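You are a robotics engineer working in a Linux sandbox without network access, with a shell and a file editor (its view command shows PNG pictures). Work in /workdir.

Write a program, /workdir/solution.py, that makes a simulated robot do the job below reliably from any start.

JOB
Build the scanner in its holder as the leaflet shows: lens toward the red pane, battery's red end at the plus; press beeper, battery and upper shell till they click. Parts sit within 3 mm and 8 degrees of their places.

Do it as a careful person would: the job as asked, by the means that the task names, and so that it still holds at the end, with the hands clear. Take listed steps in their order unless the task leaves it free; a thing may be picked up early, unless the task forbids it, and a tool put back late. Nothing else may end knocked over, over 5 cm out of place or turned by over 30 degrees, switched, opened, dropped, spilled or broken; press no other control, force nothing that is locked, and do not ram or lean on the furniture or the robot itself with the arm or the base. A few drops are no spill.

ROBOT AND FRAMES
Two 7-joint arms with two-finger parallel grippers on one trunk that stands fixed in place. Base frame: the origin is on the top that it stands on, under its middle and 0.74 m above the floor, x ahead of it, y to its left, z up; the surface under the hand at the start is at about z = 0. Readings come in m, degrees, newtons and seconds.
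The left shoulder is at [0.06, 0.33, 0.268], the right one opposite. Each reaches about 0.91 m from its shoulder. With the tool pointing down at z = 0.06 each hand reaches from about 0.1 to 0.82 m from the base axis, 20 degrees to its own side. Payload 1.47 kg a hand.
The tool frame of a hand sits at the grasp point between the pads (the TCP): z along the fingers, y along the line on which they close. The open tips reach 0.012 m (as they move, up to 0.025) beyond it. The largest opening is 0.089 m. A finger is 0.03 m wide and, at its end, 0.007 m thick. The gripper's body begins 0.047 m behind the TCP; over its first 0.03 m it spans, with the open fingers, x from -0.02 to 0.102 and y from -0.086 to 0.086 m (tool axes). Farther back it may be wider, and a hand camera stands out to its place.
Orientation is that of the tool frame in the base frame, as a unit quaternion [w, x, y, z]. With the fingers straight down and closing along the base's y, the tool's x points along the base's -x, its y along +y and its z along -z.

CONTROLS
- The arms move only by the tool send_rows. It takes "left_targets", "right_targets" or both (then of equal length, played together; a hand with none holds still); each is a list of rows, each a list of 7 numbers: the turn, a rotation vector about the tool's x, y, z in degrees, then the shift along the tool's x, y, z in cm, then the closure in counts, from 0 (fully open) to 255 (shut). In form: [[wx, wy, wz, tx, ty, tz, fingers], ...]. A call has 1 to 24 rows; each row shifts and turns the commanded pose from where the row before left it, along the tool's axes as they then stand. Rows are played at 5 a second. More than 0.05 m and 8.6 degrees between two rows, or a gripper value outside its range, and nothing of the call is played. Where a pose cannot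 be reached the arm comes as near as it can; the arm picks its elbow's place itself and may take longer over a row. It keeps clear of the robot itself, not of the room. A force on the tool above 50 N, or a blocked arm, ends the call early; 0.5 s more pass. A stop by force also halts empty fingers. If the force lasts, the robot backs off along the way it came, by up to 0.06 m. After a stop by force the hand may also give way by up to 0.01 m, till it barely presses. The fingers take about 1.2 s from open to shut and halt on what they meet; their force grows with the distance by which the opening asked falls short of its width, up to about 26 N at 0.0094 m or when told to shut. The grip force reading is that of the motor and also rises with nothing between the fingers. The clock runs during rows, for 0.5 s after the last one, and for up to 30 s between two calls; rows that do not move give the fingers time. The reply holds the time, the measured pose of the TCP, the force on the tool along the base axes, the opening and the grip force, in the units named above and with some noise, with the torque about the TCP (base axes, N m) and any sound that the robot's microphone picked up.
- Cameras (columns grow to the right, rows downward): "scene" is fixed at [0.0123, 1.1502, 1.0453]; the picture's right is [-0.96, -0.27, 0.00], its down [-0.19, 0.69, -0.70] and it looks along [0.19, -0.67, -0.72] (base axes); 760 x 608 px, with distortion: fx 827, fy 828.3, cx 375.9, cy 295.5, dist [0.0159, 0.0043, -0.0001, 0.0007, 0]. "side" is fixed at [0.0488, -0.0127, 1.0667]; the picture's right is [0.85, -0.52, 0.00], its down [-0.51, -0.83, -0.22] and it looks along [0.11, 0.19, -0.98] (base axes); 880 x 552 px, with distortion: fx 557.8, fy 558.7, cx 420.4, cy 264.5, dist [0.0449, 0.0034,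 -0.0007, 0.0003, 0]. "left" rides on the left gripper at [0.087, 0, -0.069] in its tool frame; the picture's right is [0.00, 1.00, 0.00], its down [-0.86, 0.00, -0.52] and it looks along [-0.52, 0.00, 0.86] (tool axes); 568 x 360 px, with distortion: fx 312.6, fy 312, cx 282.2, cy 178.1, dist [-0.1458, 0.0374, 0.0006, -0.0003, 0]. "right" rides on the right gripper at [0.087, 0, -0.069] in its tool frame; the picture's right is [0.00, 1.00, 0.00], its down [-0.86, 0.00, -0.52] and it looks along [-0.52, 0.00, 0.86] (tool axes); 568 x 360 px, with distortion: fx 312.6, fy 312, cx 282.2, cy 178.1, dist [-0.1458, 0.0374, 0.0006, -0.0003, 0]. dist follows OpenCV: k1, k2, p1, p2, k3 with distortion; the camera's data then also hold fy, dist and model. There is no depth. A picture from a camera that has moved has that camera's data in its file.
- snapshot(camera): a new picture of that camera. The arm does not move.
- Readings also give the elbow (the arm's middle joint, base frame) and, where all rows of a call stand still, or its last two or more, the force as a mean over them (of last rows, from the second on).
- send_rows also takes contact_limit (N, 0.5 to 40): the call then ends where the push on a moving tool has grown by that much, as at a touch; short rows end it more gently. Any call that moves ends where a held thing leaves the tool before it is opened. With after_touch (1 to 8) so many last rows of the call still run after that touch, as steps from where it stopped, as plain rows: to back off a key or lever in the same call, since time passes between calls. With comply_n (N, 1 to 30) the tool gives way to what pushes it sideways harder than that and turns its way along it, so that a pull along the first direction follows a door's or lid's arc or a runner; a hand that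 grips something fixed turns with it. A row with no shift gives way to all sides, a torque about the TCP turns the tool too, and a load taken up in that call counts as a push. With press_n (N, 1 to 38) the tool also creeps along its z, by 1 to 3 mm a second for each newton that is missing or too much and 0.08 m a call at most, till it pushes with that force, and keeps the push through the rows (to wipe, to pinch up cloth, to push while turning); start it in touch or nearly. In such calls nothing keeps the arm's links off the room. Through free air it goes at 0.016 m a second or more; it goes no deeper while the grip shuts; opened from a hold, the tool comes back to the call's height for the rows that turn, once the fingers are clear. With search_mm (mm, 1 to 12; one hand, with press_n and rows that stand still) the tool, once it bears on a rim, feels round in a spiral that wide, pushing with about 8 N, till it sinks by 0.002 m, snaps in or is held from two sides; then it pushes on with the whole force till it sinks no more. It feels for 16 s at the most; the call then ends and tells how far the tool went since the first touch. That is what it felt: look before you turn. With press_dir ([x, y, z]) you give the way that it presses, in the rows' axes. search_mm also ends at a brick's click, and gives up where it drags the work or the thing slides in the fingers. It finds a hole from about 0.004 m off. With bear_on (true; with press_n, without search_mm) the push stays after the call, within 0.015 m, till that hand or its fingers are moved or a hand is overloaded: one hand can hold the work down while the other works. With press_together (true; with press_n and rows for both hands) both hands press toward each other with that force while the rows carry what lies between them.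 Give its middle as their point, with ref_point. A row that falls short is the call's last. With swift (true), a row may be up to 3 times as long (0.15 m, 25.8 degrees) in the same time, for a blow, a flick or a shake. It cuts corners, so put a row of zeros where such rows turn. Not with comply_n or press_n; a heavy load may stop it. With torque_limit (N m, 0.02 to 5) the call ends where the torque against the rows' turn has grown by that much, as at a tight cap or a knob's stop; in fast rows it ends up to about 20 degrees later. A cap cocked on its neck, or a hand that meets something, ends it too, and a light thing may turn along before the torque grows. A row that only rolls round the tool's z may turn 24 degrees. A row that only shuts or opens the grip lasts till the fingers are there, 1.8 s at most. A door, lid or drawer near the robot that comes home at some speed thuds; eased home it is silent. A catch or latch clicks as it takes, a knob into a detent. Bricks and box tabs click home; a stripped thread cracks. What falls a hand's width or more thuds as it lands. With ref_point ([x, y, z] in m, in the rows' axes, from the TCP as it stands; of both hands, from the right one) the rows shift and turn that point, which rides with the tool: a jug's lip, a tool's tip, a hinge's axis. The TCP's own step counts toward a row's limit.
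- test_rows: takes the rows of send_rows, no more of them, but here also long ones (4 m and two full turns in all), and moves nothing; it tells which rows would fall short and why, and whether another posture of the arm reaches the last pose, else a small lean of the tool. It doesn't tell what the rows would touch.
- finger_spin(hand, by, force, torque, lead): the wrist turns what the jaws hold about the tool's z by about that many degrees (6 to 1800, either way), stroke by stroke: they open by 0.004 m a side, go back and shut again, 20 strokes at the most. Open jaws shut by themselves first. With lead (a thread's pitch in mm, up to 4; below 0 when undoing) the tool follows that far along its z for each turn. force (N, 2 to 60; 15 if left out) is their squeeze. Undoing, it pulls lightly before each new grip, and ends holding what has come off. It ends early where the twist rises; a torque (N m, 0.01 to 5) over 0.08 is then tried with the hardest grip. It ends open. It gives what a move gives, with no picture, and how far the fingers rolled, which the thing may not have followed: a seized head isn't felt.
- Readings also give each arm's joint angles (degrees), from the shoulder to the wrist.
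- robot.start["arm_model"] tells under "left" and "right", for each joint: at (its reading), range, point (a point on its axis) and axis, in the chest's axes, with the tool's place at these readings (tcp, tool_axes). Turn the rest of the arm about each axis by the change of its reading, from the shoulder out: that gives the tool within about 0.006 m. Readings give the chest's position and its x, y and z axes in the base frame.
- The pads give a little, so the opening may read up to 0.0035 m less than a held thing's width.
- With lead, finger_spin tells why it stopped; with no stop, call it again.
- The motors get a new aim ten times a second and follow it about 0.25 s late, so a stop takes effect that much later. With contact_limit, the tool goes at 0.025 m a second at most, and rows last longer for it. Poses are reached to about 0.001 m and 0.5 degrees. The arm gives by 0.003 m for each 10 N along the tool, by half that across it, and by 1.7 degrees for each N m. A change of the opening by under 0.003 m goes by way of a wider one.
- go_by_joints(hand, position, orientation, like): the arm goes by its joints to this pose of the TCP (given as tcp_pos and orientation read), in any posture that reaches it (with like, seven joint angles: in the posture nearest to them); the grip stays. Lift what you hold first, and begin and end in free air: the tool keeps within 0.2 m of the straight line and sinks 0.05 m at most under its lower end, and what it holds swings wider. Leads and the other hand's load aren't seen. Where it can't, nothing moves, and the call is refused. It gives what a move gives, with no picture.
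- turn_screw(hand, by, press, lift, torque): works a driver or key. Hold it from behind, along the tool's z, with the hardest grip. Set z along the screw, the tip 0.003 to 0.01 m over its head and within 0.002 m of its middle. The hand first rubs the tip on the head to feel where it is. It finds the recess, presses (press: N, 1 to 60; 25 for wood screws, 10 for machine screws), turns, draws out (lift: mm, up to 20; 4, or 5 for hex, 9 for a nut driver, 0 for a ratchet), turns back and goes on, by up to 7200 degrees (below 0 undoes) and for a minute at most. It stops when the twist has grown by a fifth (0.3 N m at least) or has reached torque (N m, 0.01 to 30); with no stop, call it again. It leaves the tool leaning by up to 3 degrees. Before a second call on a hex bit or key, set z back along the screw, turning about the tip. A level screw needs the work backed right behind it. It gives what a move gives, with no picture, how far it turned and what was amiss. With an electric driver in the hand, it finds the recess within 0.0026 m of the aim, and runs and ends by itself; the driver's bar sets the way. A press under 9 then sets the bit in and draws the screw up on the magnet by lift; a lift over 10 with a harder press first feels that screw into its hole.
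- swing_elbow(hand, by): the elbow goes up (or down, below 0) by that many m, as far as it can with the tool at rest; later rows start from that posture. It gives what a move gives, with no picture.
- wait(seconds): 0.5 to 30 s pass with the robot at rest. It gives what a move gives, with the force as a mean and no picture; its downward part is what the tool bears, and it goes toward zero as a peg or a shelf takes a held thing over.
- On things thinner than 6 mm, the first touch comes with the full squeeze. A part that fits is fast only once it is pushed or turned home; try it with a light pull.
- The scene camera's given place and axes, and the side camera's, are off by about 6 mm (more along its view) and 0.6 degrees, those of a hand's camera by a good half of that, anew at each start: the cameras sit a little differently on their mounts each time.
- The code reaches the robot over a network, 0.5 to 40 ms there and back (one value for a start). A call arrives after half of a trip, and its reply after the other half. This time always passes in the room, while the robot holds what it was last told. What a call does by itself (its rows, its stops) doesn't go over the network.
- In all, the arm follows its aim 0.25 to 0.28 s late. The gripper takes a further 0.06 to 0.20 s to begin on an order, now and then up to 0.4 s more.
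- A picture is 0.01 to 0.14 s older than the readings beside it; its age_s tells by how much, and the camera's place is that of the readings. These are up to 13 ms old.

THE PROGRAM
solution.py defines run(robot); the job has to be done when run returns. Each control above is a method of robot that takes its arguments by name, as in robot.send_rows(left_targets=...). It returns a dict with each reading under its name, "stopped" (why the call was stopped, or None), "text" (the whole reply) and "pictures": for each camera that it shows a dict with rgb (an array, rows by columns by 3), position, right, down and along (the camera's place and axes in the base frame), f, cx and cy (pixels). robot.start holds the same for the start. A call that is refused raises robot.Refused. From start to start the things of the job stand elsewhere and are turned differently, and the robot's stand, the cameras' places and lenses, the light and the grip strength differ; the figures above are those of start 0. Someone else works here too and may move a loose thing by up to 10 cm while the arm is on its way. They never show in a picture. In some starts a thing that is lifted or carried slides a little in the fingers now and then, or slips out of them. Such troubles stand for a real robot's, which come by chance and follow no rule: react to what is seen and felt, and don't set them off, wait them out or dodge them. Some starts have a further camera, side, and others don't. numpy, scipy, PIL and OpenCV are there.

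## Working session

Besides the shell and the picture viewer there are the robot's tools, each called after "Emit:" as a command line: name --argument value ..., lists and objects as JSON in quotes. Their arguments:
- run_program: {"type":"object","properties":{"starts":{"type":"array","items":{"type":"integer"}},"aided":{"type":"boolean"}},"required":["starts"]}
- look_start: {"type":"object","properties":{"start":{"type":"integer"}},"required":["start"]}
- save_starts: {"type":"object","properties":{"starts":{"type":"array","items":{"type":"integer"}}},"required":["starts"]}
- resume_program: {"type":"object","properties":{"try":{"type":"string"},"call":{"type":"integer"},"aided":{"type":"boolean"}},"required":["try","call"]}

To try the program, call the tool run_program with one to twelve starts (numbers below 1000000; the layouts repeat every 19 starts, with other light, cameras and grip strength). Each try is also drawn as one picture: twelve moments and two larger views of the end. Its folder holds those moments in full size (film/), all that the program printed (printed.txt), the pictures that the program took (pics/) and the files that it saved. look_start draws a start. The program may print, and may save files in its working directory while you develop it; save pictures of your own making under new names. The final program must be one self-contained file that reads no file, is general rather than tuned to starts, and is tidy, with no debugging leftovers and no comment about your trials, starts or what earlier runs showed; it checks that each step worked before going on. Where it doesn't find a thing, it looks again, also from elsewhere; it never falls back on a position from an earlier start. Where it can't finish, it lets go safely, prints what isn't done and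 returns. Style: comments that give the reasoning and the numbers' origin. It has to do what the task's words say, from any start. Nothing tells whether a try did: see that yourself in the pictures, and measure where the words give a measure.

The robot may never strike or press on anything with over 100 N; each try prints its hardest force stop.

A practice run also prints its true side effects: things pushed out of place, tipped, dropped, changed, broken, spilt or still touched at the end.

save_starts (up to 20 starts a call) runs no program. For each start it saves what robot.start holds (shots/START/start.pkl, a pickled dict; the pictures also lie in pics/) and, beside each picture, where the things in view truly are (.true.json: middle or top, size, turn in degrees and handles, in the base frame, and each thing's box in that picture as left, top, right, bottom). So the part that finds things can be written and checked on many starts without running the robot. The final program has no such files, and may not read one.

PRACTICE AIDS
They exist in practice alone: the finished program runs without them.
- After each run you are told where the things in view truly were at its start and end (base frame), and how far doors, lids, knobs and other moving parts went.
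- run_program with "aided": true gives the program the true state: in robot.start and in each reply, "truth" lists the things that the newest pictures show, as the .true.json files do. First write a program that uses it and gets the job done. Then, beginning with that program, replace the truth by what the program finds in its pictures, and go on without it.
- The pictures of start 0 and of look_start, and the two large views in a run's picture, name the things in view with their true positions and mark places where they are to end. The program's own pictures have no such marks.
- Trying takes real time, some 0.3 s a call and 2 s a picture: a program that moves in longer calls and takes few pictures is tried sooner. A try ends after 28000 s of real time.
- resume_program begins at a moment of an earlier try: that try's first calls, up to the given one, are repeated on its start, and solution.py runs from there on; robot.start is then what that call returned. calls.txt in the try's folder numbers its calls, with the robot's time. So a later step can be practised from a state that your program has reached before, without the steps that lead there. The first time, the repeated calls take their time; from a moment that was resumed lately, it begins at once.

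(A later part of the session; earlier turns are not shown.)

```bash
cd /workdir/src; cat s3_vis.py s4_table.py
```

```text
# -------------------------------------------------------------------------------------------------
# Seeing

# Each colour's log(R/G), log(B/G) and log brightness less the mat's, then their spreads. Taking
# them against the mat in the same picture cancels the camera's cast and exposure. Glossy green
# and black have a second entry for when they glare.
COLOURS = {
    "yellow": (0.43, -0.95, 0.25, 0.12, 0.3, 0.5), "orange": (0.78, -0.6, -0.15, 0.17, 0.3, 0.6),
    "white": (0.23, 0.0, 0.3, 0.09, 0.06, 0.5), "label": (0.26, 0.03, 0.45, 0.08, 0.06, 0.3),
    "steel": (0.25, 0.02, 0.35, 0.09, 0.07, 0.45), "paper": (0.26, -0.02, 0.4, 0.06, 0.05, 0.4),
    "wood": (0.37, -0.23, 0.0, 0.08, 0.09, 0.45), "blue": (-0.25, 0.5, -0.05, 0.25, 0.15, 0.5),
    "red": (1.1, 0.0, -0.35, 0.4, 0.2, 0.5), "plus": (0.8, 0.02, -0.15, 0.22, 0.12, 0.5),
    "ruby": (1.0, -0.2, -0.75, 0.25, 0.2, 0.5), "lime": (-0.05, -0.48, -0.3, 0.18, 0.17, 0.6),
    "green": [(-0.2, -0.29, -0.5, 0.22, 0.11, 0.45), (0.1, -0.13, -0.05, 0.08, 0.05, 0.35)],
    "black": [(0.12, 0.02, -1.35, 0.18, 0.13, 0.5), (0.27, 0.06, -0.85, 0.07, 0.05, 0.25)],
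    "shell": (0.23, 0.08, -0.7, 0.09, 0.06, 0.45), "glass": (-0.3, 0.46, -1.0, 0.25, 0.15, 0.6),
    "metal": (0.18, 0.03, 0.0, 0.13, 0.07, 0.8), "gold": (0.42, -0.55, 0.0, 0.12, 0.22, 0.7)}
# The teal mat has a log(R/G) of -0.24 to -0.38, by the camera's cast. Seeking it from beyond that
# keeps grey things, which are 0.25 higher, from being taken for it where they fill the picture.
MAT_CHROMA = (-0.42, -0.05)


def bell(differences, spreads):
    return np.exp(-0.5 * ((differences / np.float32(spreads)) ** 2).sum(-1))


class Mount:
    """The correction of a hand camera's given place and axes, in the camera's own frame."""

    def __init__(self):
        self.fix = Pose()


class View:
    """One picture, with its camera's geometry; free marks the pixels that the robot does not cover."""

    def __init__(self, picture, mount):
        self.rgb, self.mount = np.asarray(picture["rgb"]), mount
        axes = np.array([picture["right"], picture["down"], picture["along"]], float).T
        self.given = Pose(Rotation.from_matrix(axes).as_matrix(), picture["position"])
        self.focal = np.array([picture["f"], picture.get("fy", picture["f"])], float)
        self.centre = np.array([picture["cx"], picture["cy"]], float)
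        self.dist = np.array(picture.get("dist", np.zeros(5)), float)
        self.free = np.ones(self.rgb.shape[:2], bool)
        self.image = cv2.GaussianBlur(self.rgb.astype(np.float32), (0, 0), 0.6)
        self.hand = self.posture = self.hues = self.plain = None
        self.maps = {}

    @property
    def pose(self):
        return self.given * self.mount.fix

    def from_hand(self):
        """The same picture with the tool frame in place of the base frame."""
        view = copy.copy(self)
        view.given = self.hand.inv() * self.given
        return view

    def project(self, points):
        q = self.pose.inv()(points)
        depth = np.maximum(q[..., 2], 1e-3)
        x, y = np.clip(q[..., 0] / depth, -2, 2), np.clip(q[..., 1] / depth, -2, 2)
        k1, k2, p1, p2, k3 = self.dist
        r = x * x + y * y
        g = 1 + r * (k1 + r * (k2 + r * k3))
        return self.centre + self.focal * np.stack([x * g + 2 * p1 * x * y + p2 * (r + 2 * x * x),
                                                    y * g + p1 * (r + 2 * y * y) + 2 * p2 * x * y], -1)

    def pixel_size(self, point):
        return np.linalg.norm(point - self.pose.t) / self.focal[0]

    def shows(self, points, border=4):
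        u, v = np.moveaxis(np.round(self.project(points)).astype(int), -1, 0)
        h, w = self.free.shape
        ok = (u >= border) & (u < w - border) & (v >= border) & (v < h - border)
        return ok & self.free[np.clip(v, 0, h - 1), np.clip(u, 0, w - 1)]

    def is_hidden(self, points, things):
        hidden = np.zeros(len(points), bool)
        for shape, pose in things:
            eye, rays = pose.inv()(self.pose.t), (points - self.pose.t) @ pose.R
            for solid in shape.solids:
                hidden[~hidden] = solid.hit(eye, rays[~hidden]) < 1
        return hidden

    def outline(self, corners):
        """The pixels of a convex body, and two more all round."""
        hull = cv2.convexHull(np.round(self.project(corners)).astype(np.int32))
        mask = cv2.fillConvexPoly(np.zeros(self.free.shape, np.uint8), hull, 1)
        return cv2.polylines(mask, [hull], True, 1, 4) > 0

    def cover(self, corners):
        self.free &= ~self.outline(corners)

    def cover_ball(self, middle, radius):
        toward = np.subtract(middle, self.pose.t)
        distance = np.linalg.norm(toward)
        if toward @ self.pose.R[:, 2] > 0.3 * distance and distance > 1.2 * radius:
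            across = unit(np.cross(toward, self.pose.R[:, 0]))
            rim = apply(spin(unit(toward), np.arange(0.0, 360, 20)), across)
            self.cover(middle + rim * radius / np.sqrt(1 - (radius / distance) ** 2))

    def measure_mat(self):
        """Express all pixels against the mat. plain rates how much each is like the mat around it."""
        if self.hues is not None:
            return
        r, g, b = np.moveaxis(np.log(self.image + 6), -1, 0)
        hues = np.dstack([r - g, b - g, np.log(self.image.mean(2) + 6)])
        mat = np.r_[MAT_CHROMA, 4.6]
        for width in (0.1, 0.07, 0.07):
            weight = bell(hues - mat, (width, width, 1)) * self.free + 1e-9
            mat = np.average(hues.reshape(-1, 3), 0, weight.ravel())
        self.hues = (hues - mat).astype(np.float32)
        # Sheen and shade change the mat slowly across the picture.
        weight = weight.astype(np.float32)[..., None]
        local = cv2.blur(self.hues * weight, (61, 61)) / (cv2.blur(weight, (61, 61))[..., None] + 0.02)
        self.plain = bell(self.hues - local, (0.08, 0.06, 0.45))

    def resemblance(self, colour):
        self.measure_mat()
        return sum(bell(self.hues - c[:3], c[3:]) for c in np.atleast_2d(np.float32(COLOURS[colour])))

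    def expect(self, things):
        """Count the known things as plain too, fully so where the picture has their colour."""
        masks = {}
        for shape, pose in things:
            for prism in shape.prisms:
                if (self.pose.inv()(pose(prism.corners))[:, 2] > 0).any():
                    masks[prism.colour] = masks.get(prism.colour, False) | self.outline(pose(prism.corners))
        self.measure_mat()
        self.maps = {}
        for colour, mask in masks.items():
            self.plain = np.maximum(self.plain, mask * (np.maximum(self.resemblance(colour), 0.3) if colour else 1))

    def compare(self, before, spot):
        """Count as plain what looks as it did, give or take a pixel, in an earlier picture from here."""
        points = spot + np.c_[circle(0, 0, 0.06, 8), np.zeros(8)]
        shift = cv2.findHomography(before.project(points), self.project(points))[0]
        self.measure_mat()
        before.measure_mat()
        old = cv2.warpPerspective(before.hues, shift, self.free.shape[::-1], borderMode=cv2.BORDER_REPLICATE)
        self.plain = np.max([bell(self.hues - np.roll(old, (du, dv), (0, 1)), (0.07, 0.07, 0.12))
                             for du in (-1, 0, 1) for dv in (-1, 0, 1)], 0)

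    def likeness(self, colours, points):
        """For each colour, from 0 to 1, how much a grid of points looks like it rather than plain."""
        where, seen = self.project(points).astype(np.float32), self.shows(points, 1)
        for name in set(colours) - set(self.maps):
            like = self.resemblance(name)
            self.maps[name] = np.float32(like / (like + self.plain + 0.03))
        return {name: np.where(seen, cv2.remap(self.maps[name], where, None, cv2.INTER_LINEAR), np.float32(UNSEEN))
                for name in colours}

    def marks(self, part, pose, others):
        """0.6 for each of a part's marks that shows where this pose puts it, -0.4 for each that is missing.

        A mark is taken against the ground beside it, since mirroring faces may have any brightness.
        """
        self.measure_mat()
        total = 0.0
        for normal, *patches in part.cues:
            points = pose(np.array([point for _, point in patches]) * MM)
            facing = pose.R @ normal @ unit(self.pose.t - points[0])
            if facing > 0.2 and self.shows(points).all() and not self.is_hidden(points, others).any():
                seen = np.subtract(*cv2.remap(self.hues, np.float32([self.project(points)]), None, cv2.INTER_LINEAR)[0])
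                step = np.subtract(*(np.atleast_2d(COLOURS[colour])[0, :3] for colour, _ in patches))
                weighed = step * (1, 1, 0.12)  # brightness varies three times as much as hue
                total += min(2 * facing, 1) * (np.clip(2 * seen @ weighed / (step @ weighed), 0, 1) - 0.4)
        return total

    def edge_lines(self, points, along):
        """Where edge points fall in the picture, and the unit normals of their edges there."""
        uv = self.project(points)
        tangent = unit(self.project(points + 0.2 * MM * along) - uv)
        return uv, np.c_[-tangent[:, 1], tangent[:, 0]]

    def find_edges(self, uv, normal, reach):
        """Along each normal, the offset (px) of the best colour step within reach, and its contrast."""
        steps = np.arange(-np.ceil(reach) - 1.5, np.ceil(reach) + 1.6, 0.5)
        profile = 0
        for side in (-1, 0, 1):
            where = (uv + side * normal[:, ::-1] * (1, -1))[:, None] + steps[:, None] * normal[:, None]
            profile = profile + cv2.remap(self.image, where.astype(np.float32), None, cv2.INTER_CUBIC,
                                          borderMode=cv2.BORDER_REPLICATE) / 3
        slope = np.linalg.norm(profile[:, 2:] - profile[:, :-2], axis=2)
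        left, mid, right = slope[:, :-2], slope[:, 1:-1], slope[:, 2:]
        offsets = steps[2:-2]
        merit = np.where((mid >= left) & (mid > right), mid * np.exp(-(offsets / reach) ** 2), 0)
        rows, best = np.arange(len(uv)), merit.argmax(1)
        a, b, c = left[rows, best], mid[rows, best], right[rows, best]
        offset = offsets[best] + 0.25 * np.clip((a - c) / np.minimum(a - 2 * b + c, -1e-6), -1, 1)
        # Steps count against the local brightness, since the dark shells have faint edges.
        contrast = b / (profile[rows, best + 2].mean(1) + 25) * (merit[rows, best] > 0)
        return offset, contrast


UNSEEN = 0.3  # the likeness of a hidden pixel: it speaks neither for a thing nor much against it
FULL_CONTRAST = 0.12
# How far a pose may be off before a fit: mm along, then degrees about the base's axes.
FLAT = (20, 20, 1e-3, 1e-3, 1e-3, 20)


def refine(shape, pose, views, loose=FLAT, reaches=(4, 2.5, 1.5, 1.5), others=(), calibrate=False):
    """Fit a shape's edges to the views; returns the pose and the share of its edges that fit.

    Each round looks so many pixels far for edges. With calibrate the camera's mount is fitted too.
    """
    start, mount = pose, views[0].mount
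    prior = np.r_[np.array(loose[:3]) * MM, np.radians(loose[3:])]
    prior = np.r_[prior, np.r_[5 * MM, 5 * MM, 8 * MM, np.radians([0.6] * 3)] if calibrate else [1e-9] * 6]
    share = 0.0
    for reach in reaches:
        found = []
        for view in views:
            keep = shape.visible(pose, view, others)
            if len(keep):
                uv, normal = view.edge_lines(pose(shape.points[keep]), shape.along[keep] @ pose.R.T)
                offset, contrast = view.find_edges(uv, normal, reach)
                found.append((view, shape.points[keep], uv + offset[:, None] * normal, normal,
                              np.clip(contrast / FULL_CONTRAST, 0, 1)))
        if not found:
            return pose, 0.0
        for _ in range(3):
            J, miss, weight = [], [], []
            for view, local, target, normal, strength in found:
                P, cam = pose(local), view.pose
                uv = view.project(P)
                g = np.stack([dot(view.project(P + 1e-5 * e) - uv, normal) / 1e-5 for e in np.eye(3)], 1)
                J.append(np.c_[g, np.cross(P - pose.t, g), -g @ cam.R, -np.cross(P - cam.t, g) @ cam.R])
                miss.append(dot(target - uv, normal))
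                weight.append(strength ** 2)
            J, miss, weight = np.vstack(J), np.concatenate(miss), np.concatenate(weight)
            share = float(np.mean(np.sqrt(weight) * np.exp(-(miss / 1.2) ** 2)))
            weight = weight / (1 + (miss / (0.35 * reach)) ** 2)
            off = np.r_[pose.t - start.t, Rotation.from_matrix(pose.R @ start.R.T).as_rotvec(),
                        mount.fix.t, Rotation.from_matrix(mount.fix.R).as_rotvec()]
            off[6:] *= calibrate
            A = J * prior
            step = prior * np.linalg.solve(A.T @ (A * weight[:, None]) + np.eye(12),
                                           A.T @ (weight * miss) - off / prior)
            pose = Pose(Rotation.from_rotvec(step[3:6]).as_matrix() @ pose.R, pose.t + step[:3])
            if calibrate:
                mount.fix = mount.fix * Pose(Rotation.from_rotvec(step[9:]).as_matrix(), step[6:9])
    return pose, share


class Finder:
    """Finds one shape, lying one way up, by its colours and then by its edges."""

    def __init__(self, shape, rest=Pose()):
        self.shape = shape
        coloured = rest(np.vstack([p.corners for p in shape.prisms if p.colour]))
        low, high = coloured.min(0), coloured.max(0)
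        self.rest = rest.shifted(-np.r_[(low + high)[:2] / 2, low[2]])
        self.size, self.height = np.linalg.norm((high - low)[:2]), high[2] - low[2]
        self.breadth = np.sqrt(np.sort(high - low)[1:].prod())
        self.pitch = max(self.size / 40, 0.8 * MM)

    def spots(self, view, region):
        """Places where a patch of the shape's size has its colours and the surroundings have not, and how clearly."""
        pitch = max(self.breadth / 8, 2 * MM)
        xy = grid(np.arange(*region[:2], pitch), np.arange(*region[2:], pitch))
        points = np.dstack([xy, np.full(xy.shape[:2], self.height / 2)])
        like = np.max(list(view.likeness(self.shape.colours, points).values()), 0)
        inner, outer = (cv2.GaussianBlur(like, (0, 0), k * self.breadth / pitch) for k in (0.3, 0.8))
        peak = np.where(inner > UNSEEN + 0.02, inner - outer, 0)
        found = (peak >= cv2.dilate(peak, np.ones((7, 7)))) & (peak > 0.08)
        return points[found], peak[found]

    def match(self, view, spot, level, yaws, slack, pitch):
        """The best (score, spot, yaw) within slack of a spot. The score is the likeness of the shape's
        patches to their colours, less that of a halo round the shape."""
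        half, play = int((0.55 * self.size + 0.6 * self.height) / pitch) + 4, int(slack / pitch) + 1
        steps = np.arange(-half - play, half + play + 1) * pitch
        points = np.dstack([spot + grid(steps, steps), np.full((len(steps),) * 2, level + self.height / 2)])
        maps = view.likeness(self.shape.colours, points)
        anything = np.max(list(maps.values()), 0)
        rays, best = points[play:-play, play:-play].reshape(-1, 3) - view.pose.t, (-np.inf, spot, 0.0)
        for yaw in yaws:
            pose = Pose.flat(*spot, level, yaw) * self.rest
            met, colour = self.shape.paint(pose.inv()(view.pose.t), rays @ pose.R)
            met, colour = met.reshape(2 * half + 1, -1), colour.reshape(2 * half + 1, -1)
            halo = np.float32((cv2.dilate(np.uint8(met), np.ones((7, 7))) > 0) & ~met)
            score = -cv2.matchTemplate(anything, halo, cv2.TM_CCORR) / (halo.sum() + 1e-6)
            patches = {name: np.float32(colour == name) for name in maps}
            # Weighing by the root of the area lets small marks tell one end of a thing from the other.
            total = sum(np.sqrt(patch.sum()) for patch in patches.values())
            for name, patch in patches.items():
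                score += cv2.matchTemplate(maps[name], patch, cv2.TM_CCORR) / (np.sqrt(patch.sum()) * total + 1e-6)
            _, top, _, cell = cv2.minMaxLoc(score)
            if top > best[0]:
                best = top, spot + (np.array(cell) - play) * pitch, yaw
        return best

    @staticmethod
    def rate(shape, pose, view):
        """The colour score of a shape in just this pose."""
        finder = Finder(shape, Pose(pose.R))
        *spot, level = pose.t - finder.rest.t
        return finder.match(view, np.array(spot), level, [0.0], 0, finder.pitch)[0]

    def examine(self, view, spot, level, others):
        """(colour score, edge share, pose) of the shape near a spot, standing on that level."""
        yaws = np.arange(0, 360, 15.0)
        score, spot, yaw = self.match(view, spot, level, yaws, 0.35 * self.size + 0.004, 1.6 * self.pitch)
        for step in (6.0, 2.0) if score > 0.05 else ():
            yaws = yaw + np.array([-step, 0, step])
            score, spot, yaw = self.match(view, spot, level, yaws, 3 * self.pitch, self.pitch)
        pose = Pose.flat(*spot, level, yaw) * self.rest
        if score < 0.1:
            return score, 0.0, pose
        reach = np.clip(1.5 * self.pitch / view.pixel_size(pose.t), 2.5, 10)
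        pose, share = refine(self.shape, pose, [view], FLAT, (reach, max(reach / 2, 2), 1.5), others)
        return score, share, pose


TABLE = (-0.05, 0.66, -0.56, 0.74)  # x and y range in which things are looked for
WALL = 0.72  # x of the wall behind the table
# A sighting's merit is its colour score plus its share of fitting edges. The right thing gets 1.1
# to 1.8, a wrong one mostly less than 1.
SURE, LIKELY = 1.5, 0.9
# The ways a part can lie, by stages: upright, on its four sides, upside down.
RESTS = [[Pose()], [about_x(90), about_x(-90), about_y(90), about_y(-90)], [about_x(180)]]


def standing(shape, pose, level=0.0):
    """The pose moved up or down till the shape stands on that level."""
    return pose.raised(level - pose(shape.corners)[:, 2].min())


class Relief:
    """The heights of things over the table in cells of 1 mm, widened by a margin (mm)."""

    CORNER = np.array([-0.3, -0.9])

    def __init__(self, things, margin):
        heights = np.zeros((1900, 1200), np.float32)
        solids = [pose(solid.corners) for shape, pose in things for solid in shape.solids]
        for corners in sorted(solids, key=lambda c: c[:, 2].max()):
            cells, half = self.cells(corners), len(corners) // 2
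            upright = abs(cells[half:] - cells[:half]).max() <= 1
            cv2.fillPoly(heights, [cells[half:] if upright else cv2.convexHull(cells)], corners[:, 2].max())
        self.heights = cv2.dilate(heights, cv2.getStructuringElement(cv2.MORPH_ELLIPSE, (2 * margin + 1,) * 2))

    def cells(self, points):
        return np.clip(np.round((points[..., :2] - self.CORNER) / MM), 0, (1199, 1899)).astype(np.int32)

    def room(self, points):
        """How far each point is, sideways, from the nearest thing."""
        cells = self.cells(points)
        return cv2.distanceTransform(np.uint8(self.heights == 0), cv2.DIST_L2, 5)[cells[..., 1], cells[..., 0]] * MM

    def gap(self, points):
        """How far each point is above what lies under it."""
        cells = self.cells(points)
        return points[..., 2] - self.heights[cells[..., 1], cells[..., 0]]


class Table:
    """Where things are, as far as the pictures have shown."""

    def __init__(self):
        self.places = {}
        self.lost = {}  # for each part that has no place, the spot near which it was last

    def lose(self, part, spot):
        self.places.pop(part, None)
        self.lost[part] = np.array(spot)

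    def foot_first(self, part, pose):
        """A plain plate looks the same upside down. One that has toppled has its foot nearer to where it was lost."""
        if part not in (PANE, LENS):
            return pose
        spot = self.lost.get(part, pose.t)
        return min(pose, part.turned(pose, about_x(180).R),
                   key=lambda guess: np.linalg.norm((guess.t - spot)[:2]) + 3 * guess.t[2])

    def others(self, but=None, near=None):
        return [(shape, pose) for shape, pose in self.places.items() if shape is not but
                and (near is None or np.linalg.norm(pose(shape.corners) - near, axis=1).min() < 0.1)]

    def floor(self, spot):
        """The height of what a loose thing at this spot stands on."""
        for shape, top in ((HOLDER, PLATE_TOP), (RACK, RACK_TOP)):
            if shape in self.places and inside(self.places[shape].inv()([(*spot[:2], 0)]), shape.prisms[0].v)[0]:
                return top * MM
        return 0.0

    def distance(self, points):
        """How far points are from the leaflet and from the wall behind the table."""
        if LEAFLET not in self.places:
            # Until it is found, it may stand anywhere in the far half of the table.
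            gap = np.maximum(0.38 - points[..., 0], points[..., 2] - LEAFLET_HEIGHT * MM)
        else:
            x, y, z = np.moveaxis(self.places[LEAFLET].inv()(points), -1, 0)
            slope = np.radians(LEAFLET_SLOPE)
            across = np.maximum(z * np.cos(slope) - y * np.sin(slope), z - LEAFLET_HEIGHT * MM)
            beside = abs(x) - LEAFLET_WIDTH * MM / 2
            gap = np.where((across > 0) & (beside > 0), np.hypot(across, beside), np.maximum(across, beside))
        return np.minimum(gap, WALL - points[..., 0])

    def explains(self, view, points, but):
        """Which of the points show a known thing in this view, give or take 4 mm."""
        rays = (points[:, None] + np.c_[circle(0, 0, 4 * MM, 4), np.zeros(4)]).reshape(-1, 3) - view.pose.t
        met = np.zeros(len(rays), bool)
        for shape, pose in self.others(but) if len(rays) else ():
            met |= shape.paint(pose.inv()(view.pose.t), rays @ pose.R)[0]
        return met.reshape(-1, 4).any(1)

    def sight(self, finder, views):
        """The best (merit, pose) of a thing that stands on the mat, apart from where known things are."""
        shape, spots = finder.shape, []
        for view in views:
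            points, peaks = finder.spots(view, TABLE)
            new = ~self.explains(view, points, shape)
            spots += [(peak, view, point[:2]) for point, peak in zip(points[new], peaks[new])]
        best = 0.0, None
        for _, view, spot in sorted(spots, key=lambda found: -found[0])[:25]:
            score, share, pose = finder.examine(view, spot, 0.0, ())
            middle = pose(shape.corners.mean(0))[None]
            on_table = inside(pose.t[None], rect(*TABLE))[0]
            if score + share > best[0] and on_table and not self.explains(view, middle, shape)[0]:
                best = max(best, (score + self.agreement(shape, pose, views), pose), key=lambda found: found[0])
            if best[0] > SURE:
                break
        return best

    def sight_leaflet(self, views):
        """(edge share, pose) of the leaflet, which faces the robot from the far half of the table.

        No one picture need show all of it, so all such places are rated over all views: by the paper
        15 mm inside its lower and side edges, less that 15 mm outside them.
        """
        probes = [[(x, inset, 0) for x in range(-190, 191, 38)]
                  + [(side * (LEAFLET_WIDTH / 2 - inset), y, 0) for side in (1, -1) for y in range(30, 300, 50)]
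                  for inset in (15, -15)]
        probes = about_x(LEAFLET_SLOPE)(np.array(probes) * MM)
        places = box_points([(0.36, -0.35, -130), (0.64, 0.55, -50)], (20, 37, 17))
        points = np.einsum("nij,skj->snki", spin(UP, places[:, 2]), probes) + places[:, None] * (1, 1, 0)
        score = 0
        for view in views:
            inner, outer = (view.likeness(["paper"], side)["paper"] for side in points)
            score = score + ((inner - outer) * view.shows(points).all(0)).sum(1)
        x, y, yaw = places[np.argmax(score)]
        pose = refine(LEAFLET, Pose.flat(x, y, 0, yaw), views, FLAT, (16, 12, 8, 5))[0]
        return self.agreement(LEAFLET, pose, views), pose

    def agreement(self, shape, pose, views):
        """The share of a thing's edges that fit, over all views that should show it. A look-alike at
        another depth fails in the other views, and so does a thing of which little shows at all."""
        others, count, fitting = self.others(shape, pose.t), 0, 0.0
        for view in views:
            shown = len(shape.visible(pose, view, others))
            seen, share = refine(shape, pose, [view], FLAT, (6, 4, 2, 1.5), others)
            count, fitting = count + shown, fitting + shown * share * (seen.gap(pose)[0] < 0.02)
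        return fitting / max(count, 0.25 * len(shape.points))

    def track(self, shape, expected, view):
        """(edge share, pose) of a thing seen from close by, at or near its expected pose.

        Edges alone keep hold of things that mirror or are partly out of view; the colours catch a
        thing that is shifted or faces another way.
        """
        finder, others = Finder(shape, Pose(expected.R)), self.others(shape, expected.t)
        pose, share = refine(shape, expected, [view], FLAT, (6, 4, 2.5, 1.5), others)
        *spot, level = pose.t - spin(UP, (pose * finder.rest.inv()).yaw) @ finder.rest.t
        score = Finder.rate(shape, pose, view)
        score2, share2, pose2 = finder.examine(view, np.array(spot), level, others)
        note(f"      track {score:.2f}/{share:.2f} {sp(pose)} | {score2:.2f}/{share2:.2f} {sp(pose2)}")
        # Colours cannot place a thing to a few mm, so they only count between poses that differ by more.
        differs = np.greater(pose.gap(pose2), (8 * MM, 30)).any()
        better = share2 + differs * (score2 - score) > share + 0.03 and share2 > share - 0.1
        return (share2, pose2) if better else (share, pose)
```

```bash
cd /workdir/src; cat s4b_fallen.py s5_kin.py s7_plan.py
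```

```text
CHANCE = 0.3  # the share of edges that fit in a wrong pose
QUARTER_TURNS = Rotation.create_group("O").as_matrix()  # the 24 turns of a cube


class Volume:
    """How much some views say, for each cell of a box of space, that a lost part is there (0 to 1).

    The views must know what is plain in them. Only a spot that has the part's colours in all views
    that show it gets near 1; the inside of the table and of known things gets 0.
    """

    def __init__(self, table, part, views, low, high, pitch):
        self.low, self.pitch = np.array(low), pitch
        points = np.stack(np.meshgrid(*map(np.arange, low, high, [pitch] * 3), indexing="ij"), -1)
        cells, points = points.shape[:3], np.float32(points).reshape(len(points), -1, 3)
        relief = Relief(table.others(part), margin=0)
        total, count = np.log(UNSEEN), 1
        for view in views:
            seen = view.shows(points)
            ray = (view.pose.t - points) / (view.pose.t - points)[..., 2:]
            for rise in (4, 8, 12, 17, 23):
                seen &= relief.gap(points + ray * rise * MM) > 0
            like = np.max(list(view.likeness(part.colours, points).values()), 0)
            total, count = total + seen * np.log(like + 0.05), count + seen
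        self.values = np.float32(np.exp(total / count) * (relief.gap(points) > -1.5 * MM)).reshape(cells)

    def blurred(self, by):
        return ndimage.gaussian_filter(self.values, by / self.pitch, mode="constant")

    def peaks(self, breadth):
        """The spots, clearest first, at which a thing so broad stands out."""
        peak = self.blurred(0.25 * breadth) - self.blurred(0.7 * breadth)
        found = (peak >= ndimage.maximum_filter(peak, int(2 * breadth / self.pitch))) & (peak > 0.03)
        note("      peaks", np.sort(peak[found])[::-1][:6])
        return self.low + self.pitch * np.argwhere(found)[np.argsort(-peak[found])]

    def climb(self, part, R, t, random):
        """Jiggle many poses (R, middle t) of the part, keeping each change that brings more of its
        edges into the filled cells. Returns them with their scores."""
        size = np.linalg.norm(part.size)
        chosen = random.permutation(len(part.points))[:120]
        edges = (part.points - 0.6 * self.pitch * (part.n1 + part.n2) - part.middle)[chosen]
        for blur, turn, shift in ((0.06, 14, 0.08), (0.03, 6, 0.04), (0.015, 3, 0.015)):
            values, score = self.blurred(blur * size), np.zeros(len(R))
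            for step in range(50):
                reach = random.random((2, len(R), 1)) * (step > 0)
                R2 = Rotation.from_rotvec(random.normal(size=t.shape) * turn * reach[0], degrees=True).as_matrix() @ R
                t2 = t + random.normal(size=t.shape) * shift * size * reach[1]
                cells = np.round((R2 @ edges.T + (t2 - self.low)[..., None]) / self.pitch).astype(int)
                new = values.take(np.ravel_multi_index(cells.swapaxes(0, 1), values.shape, "clip")).mean(1)
                better = new > score
                R[better], t[better], score[better] = R2[better], t2[better], new[better]
        return R, t, score


def leads(table, part, views):
    """Spots anywhere on the table at which a lost part may lie."""
    breadth = np.sqrt(np.sort(part.size)[:2].prod())
    pitch = max(3.5 * MM, breadth / 6)
    return Volume(table, part, views, (*TABLE[::2], -pitch), (*TABLE[1::2], 0.065), pitch).peaks(max(breadth, 0.012))


def locate(table, part, views, spot, random):
    """(merit, pose) of a part that lies anyhow near a spot, from views of several sides."""
    size, others = np.linalg.norm(part.size), table.others(part, spot)
    reach = 0.7 * size + 0.01
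    volume = Volume(table, part, views, np.maximum(spot - reach, (-1, -1, -0.006)),
                    np.minimum(spot + reach, (1, 1, 0.085)), max(size / 45, 0.8 * MM))
    R = np.array([spin(UP, yaw) @ rest.R for stage in RESTS for rest in stage for yaw in range(0, 360, 15)])
    R = np.vstack([R, Rotation.random(150, random).as_matrix()])
    R, t, score = volume.climb(part, R, np.tile(spot, (len(R), 1)), random)
    # Outlines do not tell a boxy part's faces apart, so the best few are tried with all faces swapped.
    best = np.argsort(-score)[:12:4]
    more = (R[best, None] @ QUARTER_TURNS).reshape(-1, 3, 3), t[best].repeat(len(QUARTER_TURNS), 0)
    R, t, score = map(np.concatenate, zip((R, t, score), volume.climb(part, *more, random)))
    guesses = []
    for i in np.argsort(-score)[:np.sum(score > 0.85 * score.max())]:
        pose = part.unrolled(Pose(R[i], t[i] - R[i] @ part.middle))
        if len(guesses) < 36 and not any(part.is_near(pose, guess, 0.15 * size, 20) for guess in guesses):
            guesses.append(pose)

    def shown(pose):
        return sum(len(part.visible(pose, view, others)) for view in views)

    def rate(pose, loose):
        """Of two poses that fit equally well, the one that accounts for more edges is right."""
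        pose, share = refine(part, pose, views, loose, (5, 3, 2, 1.5), others)
        share = CHANCE + (share - CHANCE) * shown(pose) / usual
        looks = [Finder.rate(part, pose, view) + 0.5 * view.marks(part, pose, others) for view in views]
        return share + np.mean(looks), pose

    usual = max(np.median([shown(pose) for pose in guesses]), len(part.points) / 2)
    fits = sorted((rate(pose, (3, 3, 3, 8, 8, 8)) for pose in guesses), key=lambda fit: -fit[0])
    for fit in fits[:4]:
        note(f"      fit {len(guesses)} {score.max():.2f} {fit[0]:.2f} {sp(fit[1])}")
    merit, pose = fits[0][0], part.unrolled(fits[0][1])
    # What lies flat on something flat is known more exactly from that than from the pictures.
    middle = pose(part.middle)
    rest = max((rest for stage in RESTS for rest in stage), key=lambda rest: rest.R[2] @ pose.R[2])
    flat = Pose.flat(0, 0, 0, (pose * rest.inv()).yaw) * rest
    flat = standing(part, flat.shifted(middle - flat(part.middle)), table.floor(middle))
    if part.is_near(pose, flat, 3 * MM, 10):
        rating, flat = rate(flat, FLAT)
        note(f"      flat {rating:.2f} {sp(flat)}")
        if rating > merit - 0.2:
            return merit, flat
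    return merit, pose


# -------------------------------------------------------------------------------------------------
# The arms

class Kinematics:
    """Forward and inverse kinematics of one arm, from the robot's own arm model."""

    def __init__(self, model, chest, chest_axes):
        frame = np.array(chest_axes, float).T
        self.at = np.array(model["at"], float)
        self.low, self.high = np.array(model["range"], float).T
        self.points = np.array(model["point"], float) @ frame.T + chest
        self.axes = unit(np.array(model["axis"], float) @ frame.T)
        self.tcp = frame @ np.array(model["tcp"], float) + chest
        self.tool = Rotation.from_matrix(frame @ np.array(model["tool_axes"], float).T).as_matrix()
        self.shoulder = self.points[0]

    def links(self, q):
        """The motion (R, t) of each link away from the model's posture, for a stack of postures."""
        turns = spin(self.axes, np.asarray(q, float) - self.at)
        R, t, out = np.eye(3), np.zeros(3), []
        for j in range(7):
            turn = turns[..., j, :, :]
            t = t + apply(R, self.points[j] - apply(turn, self.points[j]))
            R = R @ turn
            out.append((R, t))
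        return out

    def forward(self, q):
        R, t = self.links(q)[6]
        return apply(R, self.tcp) + t, R @ self.tool

    def inverse(self, p, R, step=5.0):
        """Postures within the joint ranges that reach a pose, one family member per step of joint 7.

        With joint 7 given, the wrist's middle is known. Its distance from the shoulder gives the
        elbow's angle, and the elbow's swing follows from axes 5 and 6 being square to each other.
        """
        a, S, E, W0 = self.axes, self.shoulder, self.points[3], self.points[4]
        q7 = np.arange(self.low[6], self.high[6] + 1e-6, step)
        back = spin(a[6], self.at[6] - q7)
        G = R @ self.tool.T @ back
        W = p + apply(R @ self.tool.T, apply(back, W0 - self.points[6]) + self.points[6] - self.tcp)
        upper, fore = S - E, W0 - E
        lu, lf = np.linalg.norm(upper), np.linalg.norm(fore)
        cosine = (lu ** 2 + lf ** 2 - dot(W - S, W - S)) / (2 * lu * lf)
        now = angle_about(a[3], upper, fore)
        d4 = np.sign(now) * np.degrees(np.arccos(np.clip(cosine, -1, 1))) - now
        R4 = spin(a[3], d4)
        u, v = unit(apply(R4, fore) - upper), unit(W - S)
        n = unit(np.cross(u, v))
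        R0 = spin(n, angle_about(n, u, v))
        f, a6 = apply(R0 @ R4, a[4]), apply(G, a[5])
        C = dot(f, v) * dot(a6, v)
        A, B = dot(f, a6) - C, dot(np.cross(v, f), a6)
        ratio = -C / np.maximum(np.hypot(A, B), 1e-9)
        valid = (abs(cosine) < 1) & (abs(ratio) < 1)
        found = []
        for swing in (1, -1):
            R3 = spin(v, np.degrees(np.arctan2(B, A) + swing * np.arccos(np.clip(ratio, -1, 1)))) @ R0
            rest = np.swapaxes(R3 @ R4, 1, 2) @ G
            d5 = angle_about(a[4], a[5], apply(rest, a[5]))
            d6 = angle_about(a[5], a[4], apply(spin(a[4], -d5) @ rest, a[4]))
            a3 = apply(R3, a[2])
            for sign in (1, -1):
                d2 = sign * np.degrees(np.arccos(np.clip(dot(a[0], a3), -1, 1))) - self.at[1]
                R2 = spin(a[1], d2)
                d1 = angle_about(a[0], apply(R2, a[2]), a3)
                d3 = angle_about(a[2], a[1], apply(np.swapaxes(spin(a[0], d1) @ R2, 1, 2) @ R3, a[1]))
                q = self.at + np.stack([d1, d2, d3, d4, d5, d6, q7 - self.at[6]], 1)
                middle = (self.low + self.high) / 2
                q = middle + wrap(q - middle)
                found.append(q[valid & np.all((q >= self.low) & (q <= self.high), 1)])
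        return np.vstack(found)


# -------------------------------------------------------------------------------------------------
# Choosing how to take a part

class Grip:
    """A way to hold a part: the tool's pose in the part's frame, the width between the pads, and
    the way up in which it can be set down."""

    def __init__(self, part, tool, width, rest=Pose()):
        self.part, self.tool, self.width, self.rest = part, tool, width, rest
        self.seen = None  # the held part's pose in the tool frame as the camera sees it, while that is known


# One arm's way to a part: its pose, how much wider than it the fingers open, the posture above it.
Reach = namedtuple("Reach", "cost arm grip pose spare q")
SPARES = (16 * MM, 10 * MM, 5 * MM)
# With the fingertips on the table, the box opposite the camera touches it a little past the largest
# lean and the camera past the smallest. The two differ by 90 degrees, just enough to stand a part up.
LEANS = (0, 15, -15, 30, -25, 42, -35, 55)
TIP_GAP = 1.0 * MM  # that the fingertips keep from what lies under them, unless the part is too flat


def seating_grips(part, lean):
    """The grips with which a part goes into its seat. Leaning fingers go less deep, to keep their
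    lower corner off the shell's rim, but the pads still have to take 4 mm of the part."""
    grips = []
    for heading, angle in itertools.product((0, 180), {lean, -lean}):
        tips = part.grip * hand_pose(UP * lean * 0.2 * MM, heading, angle)
        x, y, z = tips.inv()(part.points).T
        if z[(abs(x) < 15 * MM) & (abs(abs(y) - part.width / 2) < 0.8 * MM)].min() < -4 * MM:
            grips.append(Grip(part, tips * Pose(t=(0, 0, -tip_reach(part.width))), part.width))
    return grips


def tipped(rest, axes):
    """The way up nearest to a rest in which a hand with these axes, in the part's frame, can let go."""
    x, _, z = (rest.R @ axes)[2]
    lean = np.degrees(np.arctan2(x, -z))
    return rest * Pose(spin(axes[:, 1], np.clip(lean, min(LEANS), max(LEANS)) - lean))


class Planner:
    """Plans how one part gets from where it lies to its goal."""

    def __init__(self, cell, part, goal):
        self.arms, self.table, self.part, self.goal = cell.arms, cell.table, part, goal
        self.relief = Relief(self.table.others(part), margin=1)
        # Near an arm's own column the elbow cannot fold far enough unless the hand leans a little.
        self.seats = [seat._replace(cost=seat.cost + lean / 8) for lean in (0, 12) for grip in seating_grips(part, lean)
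                      for arm in self.arms if goal for seat in self.reach(arm, grip, goal, 4 * MM)]

    @staticmethod
    def reach(arm, grip, pose, spare):
        hand = pose * grip.tool
        cost, q = arm.plan([above(hand)] + [backed_off(hand, h) for h in (*BENDS[::-1], 0)], grip.width + spare)
        return [] if q is None else [Reach(cost, arm, grip, pose, spare, q)]

    def is_free(self, hand, widths):
        """Whether the hand gets to this pose, with these openings, without touching other things."""
        return all(hand_gap(self.relief, backed_off(hand, height), width) > -0.3 * MM
                   for height in ((0, 0.018, BENDS[1]) if hand.tilt < 175 else (0,)) for width in widths)

    def picks(self, arms, grip, pose):
        """The ways to come down on the part with this grip, with the fingers clear of its neighbours."""
        for spare in SPARES:
            if self.is_free(pose * grip.tool, (grip.width, grip.width + spare)):
                return [pick for arm in arms for pick in self.reach(arm, grip, pose, spare)]
        return []

    def direct(self, pose):
        """The best (pick, seat) with one arm and one grip, or None."""
        ways = [(pick, seat) for seat in self.seats if pose.tilt < 0.5 for twin in self.part.twins(pose)
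                for pick in self.picks([seat.arm], seat.grip, twin)]
        # Changing arms costs time, and a narrow opening leaves less room for error.
        return min(ways, default=None,
                   key=lambda way: way[0].cost + way[1].cost + 0.3 * way[0].arm.is_parked() - 100 * way[0].spare)

    def pinches(self, pose, axes, rest):
        """(merit, grip) of the best grips with these tool axes: a central one, and one set off to
        each side. The merit is the length of the part's edges on a pad, in mm, less some penalties."""
        part, release = self.part, tipped(rest, axes)
        # A part rights itself from half the angle at which it would tip over.
        tipping = np.degrees(np.arctan2(*(part.size @ abs(np.c_[np.cross(rest.R[2], axes[:, 1]), rest.R[2]]))))
        if release.gap(rest)[1] > tipping / 2:
            return []
        stride = len(part.points) // 400 + 1
        points, centre = part.points[::stride] @ axes, part.grip.t @ axes
        spots = grid(centre[0] + np.arange(-30, 31, 1.2) * MM, points[:, 2].min() + np.arange(1, 30, 0.6) * MM)
        x, z = spots.reshape(-1, 2, 1).transpose(1, 0, 2)
        # The hand may be a millimetre or so off: the pads may then meet more, or hold less.
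        spanned = (abs(points[:, 0] - x) < 17 * MM) & (points[:, 2] < z + 1.5 * MM)
        held = (abs(points[:, 0] - x) < 14.5 * MM) & (points[:, 2] < z - MM)
        low, high = (side * np.where(spanned, side * points[:, 1], 1).min(1, keepdims=True) for side in (1, -1))
        touch = 1.2 * stride * np.minimum((held & (points[:, 1] < low + 0.6 * MM)).sum(1),
                                          (held & (points[:, 1] > high - 0.6 * MM)).sum(1))
        x, z, low, high, touch = (a[(touch > 3) & (high - low < 0.06)[:, 0]] for a in (x, z, low, high, touch))

        def pads(spare):
            px, py, pz = box_points(np.array([(-15.5, 0, -16), (15.5, 7.5 + spare / 2 / MM, 0)]) * MM, (11, 4, 3)).T
            return np.hstack([np.dstack([x + px, y, z + pz]) for y in (high + py, low - py)]) @ axes.T

        # Where the fingers meet the table first, the part has to fall the rest of the way.
        fall = np.maximum(-standing(part, release)(pads(0))[..., 2].min(1), 0) / MM
        gaps = np.array([self.relief.gap(pose(pads(spare))).min(1) for spare in SPARES])
        merit = np.where(gaps > -0.2 * MM, np.minimum(gaps / TIP_GAP, 1) + 500 * np.c_[[*SPARES]], -np.inf).max(0)
        merit += np.where(fall < 6, np.minimum(touch, 25) - fall * 15 / tipping - release.gap(rest)[1] / 5, -np.inf)
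        found = []
        for aside in (0, 9 * MM, -9 * MM) if np.isfinite(merit).any() else ():
            i = np.argmax(merit - (1500 if aside else 200) * abs(x[:, 0] - centre[0] - aside))
            width = high[i, 0] - low[i, 0]
            tcp = axes @ (x[i, 0], low[i, 0] + width / 2, z[i, 0] - tip_reach(width))
            if all(np.linalg.norm(tcp - grip.tool.t) > 4 * MM for _, grip in found):
                found.append((merit[i] - 400 * abs(aside), Grip(part, Pose(axes, tcp), width, rest)))
        return found

    def handles(self, pose, stage):
        """The picks, best first, after which the part can be set down in a rest of that stage."""
        found = []
        for y in np.vstack([pose.R.T, -pose.R.T]):
            if abs(y[2]) > 0.65:
                continue
            z = unit(y * y[2] - UP)
            for lean in LEANS:
                axes = pose.R.T @ np.c_[np.cross(y, z), y, z] @ spin([0, 1, 0], lean)
                for merit, grip in (way for rest in RESTS[stage] if abs(rest.R[2] @ axes[:, 1]) < 0.1
                                    for way in self.pinches(pose, axes, rest)):
                    found += [(pick.cost + abs(lean) / 25 - merit / 5, pick) for pick in self.picks(self.arms, grip, pose)]
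        return [pick for _, pick in sorted(found, key=lambda way: way[0])]

    def free_spots(self, near):
        """Spots on the mat with room round them for the part and the fingers, nearest first."""
        spots = box_points([(0.2, -0.36, 0), (0.47, 0.57, 0)], (10, 32, 1))
        radius = np.linalg.norm(self.part.corners[:, :2], axis=1).max()
        room = np.minimum(self.relief.room(spots), self.table.distance(spots) - 0.05) - radius
        spots, room = spots[room > 0.02], room[room > 0.02]
        cost = np.linalg.norm(spots - near, axis=1) + 3 * np.maximum(0.05 - room, 0)
        chosen = []
        for spot in spots[np.argsort(cost)]:
            if all(np.linalg.norm(spot - other) > 0.055 for other in chosen):
                chosen.append(spot)
        return chosen[:8]

    def puts(self, arm, grip, near):
        """Ways to set the gripped part down on free spots. Their poses are those in which it comes to
        rest, and their grips tell where the hand is against those when it lets go."""
        part, spare = self.part, SPARES[0]
        hand = standing(part, tipped(grip.rest, grip.tool.R)) * grip.tool
        hand = hand.raised(max(-lowest_tip(hand, grip.width), 0))
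        rest = standing(part, grip.rest)
        grip = Grip(part, rest.inv() * hand, grip.width)
        for spot in self.free_spots(near):
            poses = [Pose.flat(*spot, yaw) * rest for yaw in range(0, 360, 30)]
            found = [put for pose in poses if self.is_free(pose * grip.tool, [grip.width + spare])
                     for put in self.reach(arm, grip, pose, spare)]
            yield from sorted(found, key=lambda put: put.cost)[:6]

    def relay(self, pose):
        """A (pick, put) that leaves the part as near to upright as can be, and handy for the next
        step. None if there is none."""
        for stage in range(len(RESTS)):
            for pick in self.handles(pose, stage)[:12]:
                for put in self.puts(pick.arm, pick.grip, (pose.t + 2 * self.goal.t) / 3):
                    if put.cost < 3 and self.is_handy(put.pose, stage):
                        return pick, put
        return None

    def is_handy(self, pose, stage):
        """Whether the part can be seated from there, or be brought a stage on, with reach to spare."""
        picks = self.handles(pose, stage - 1) if stage else self.direct(pose) or ()
        return any(pick.cost < 1 + stage / 2 for pick in picks[:1])
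```

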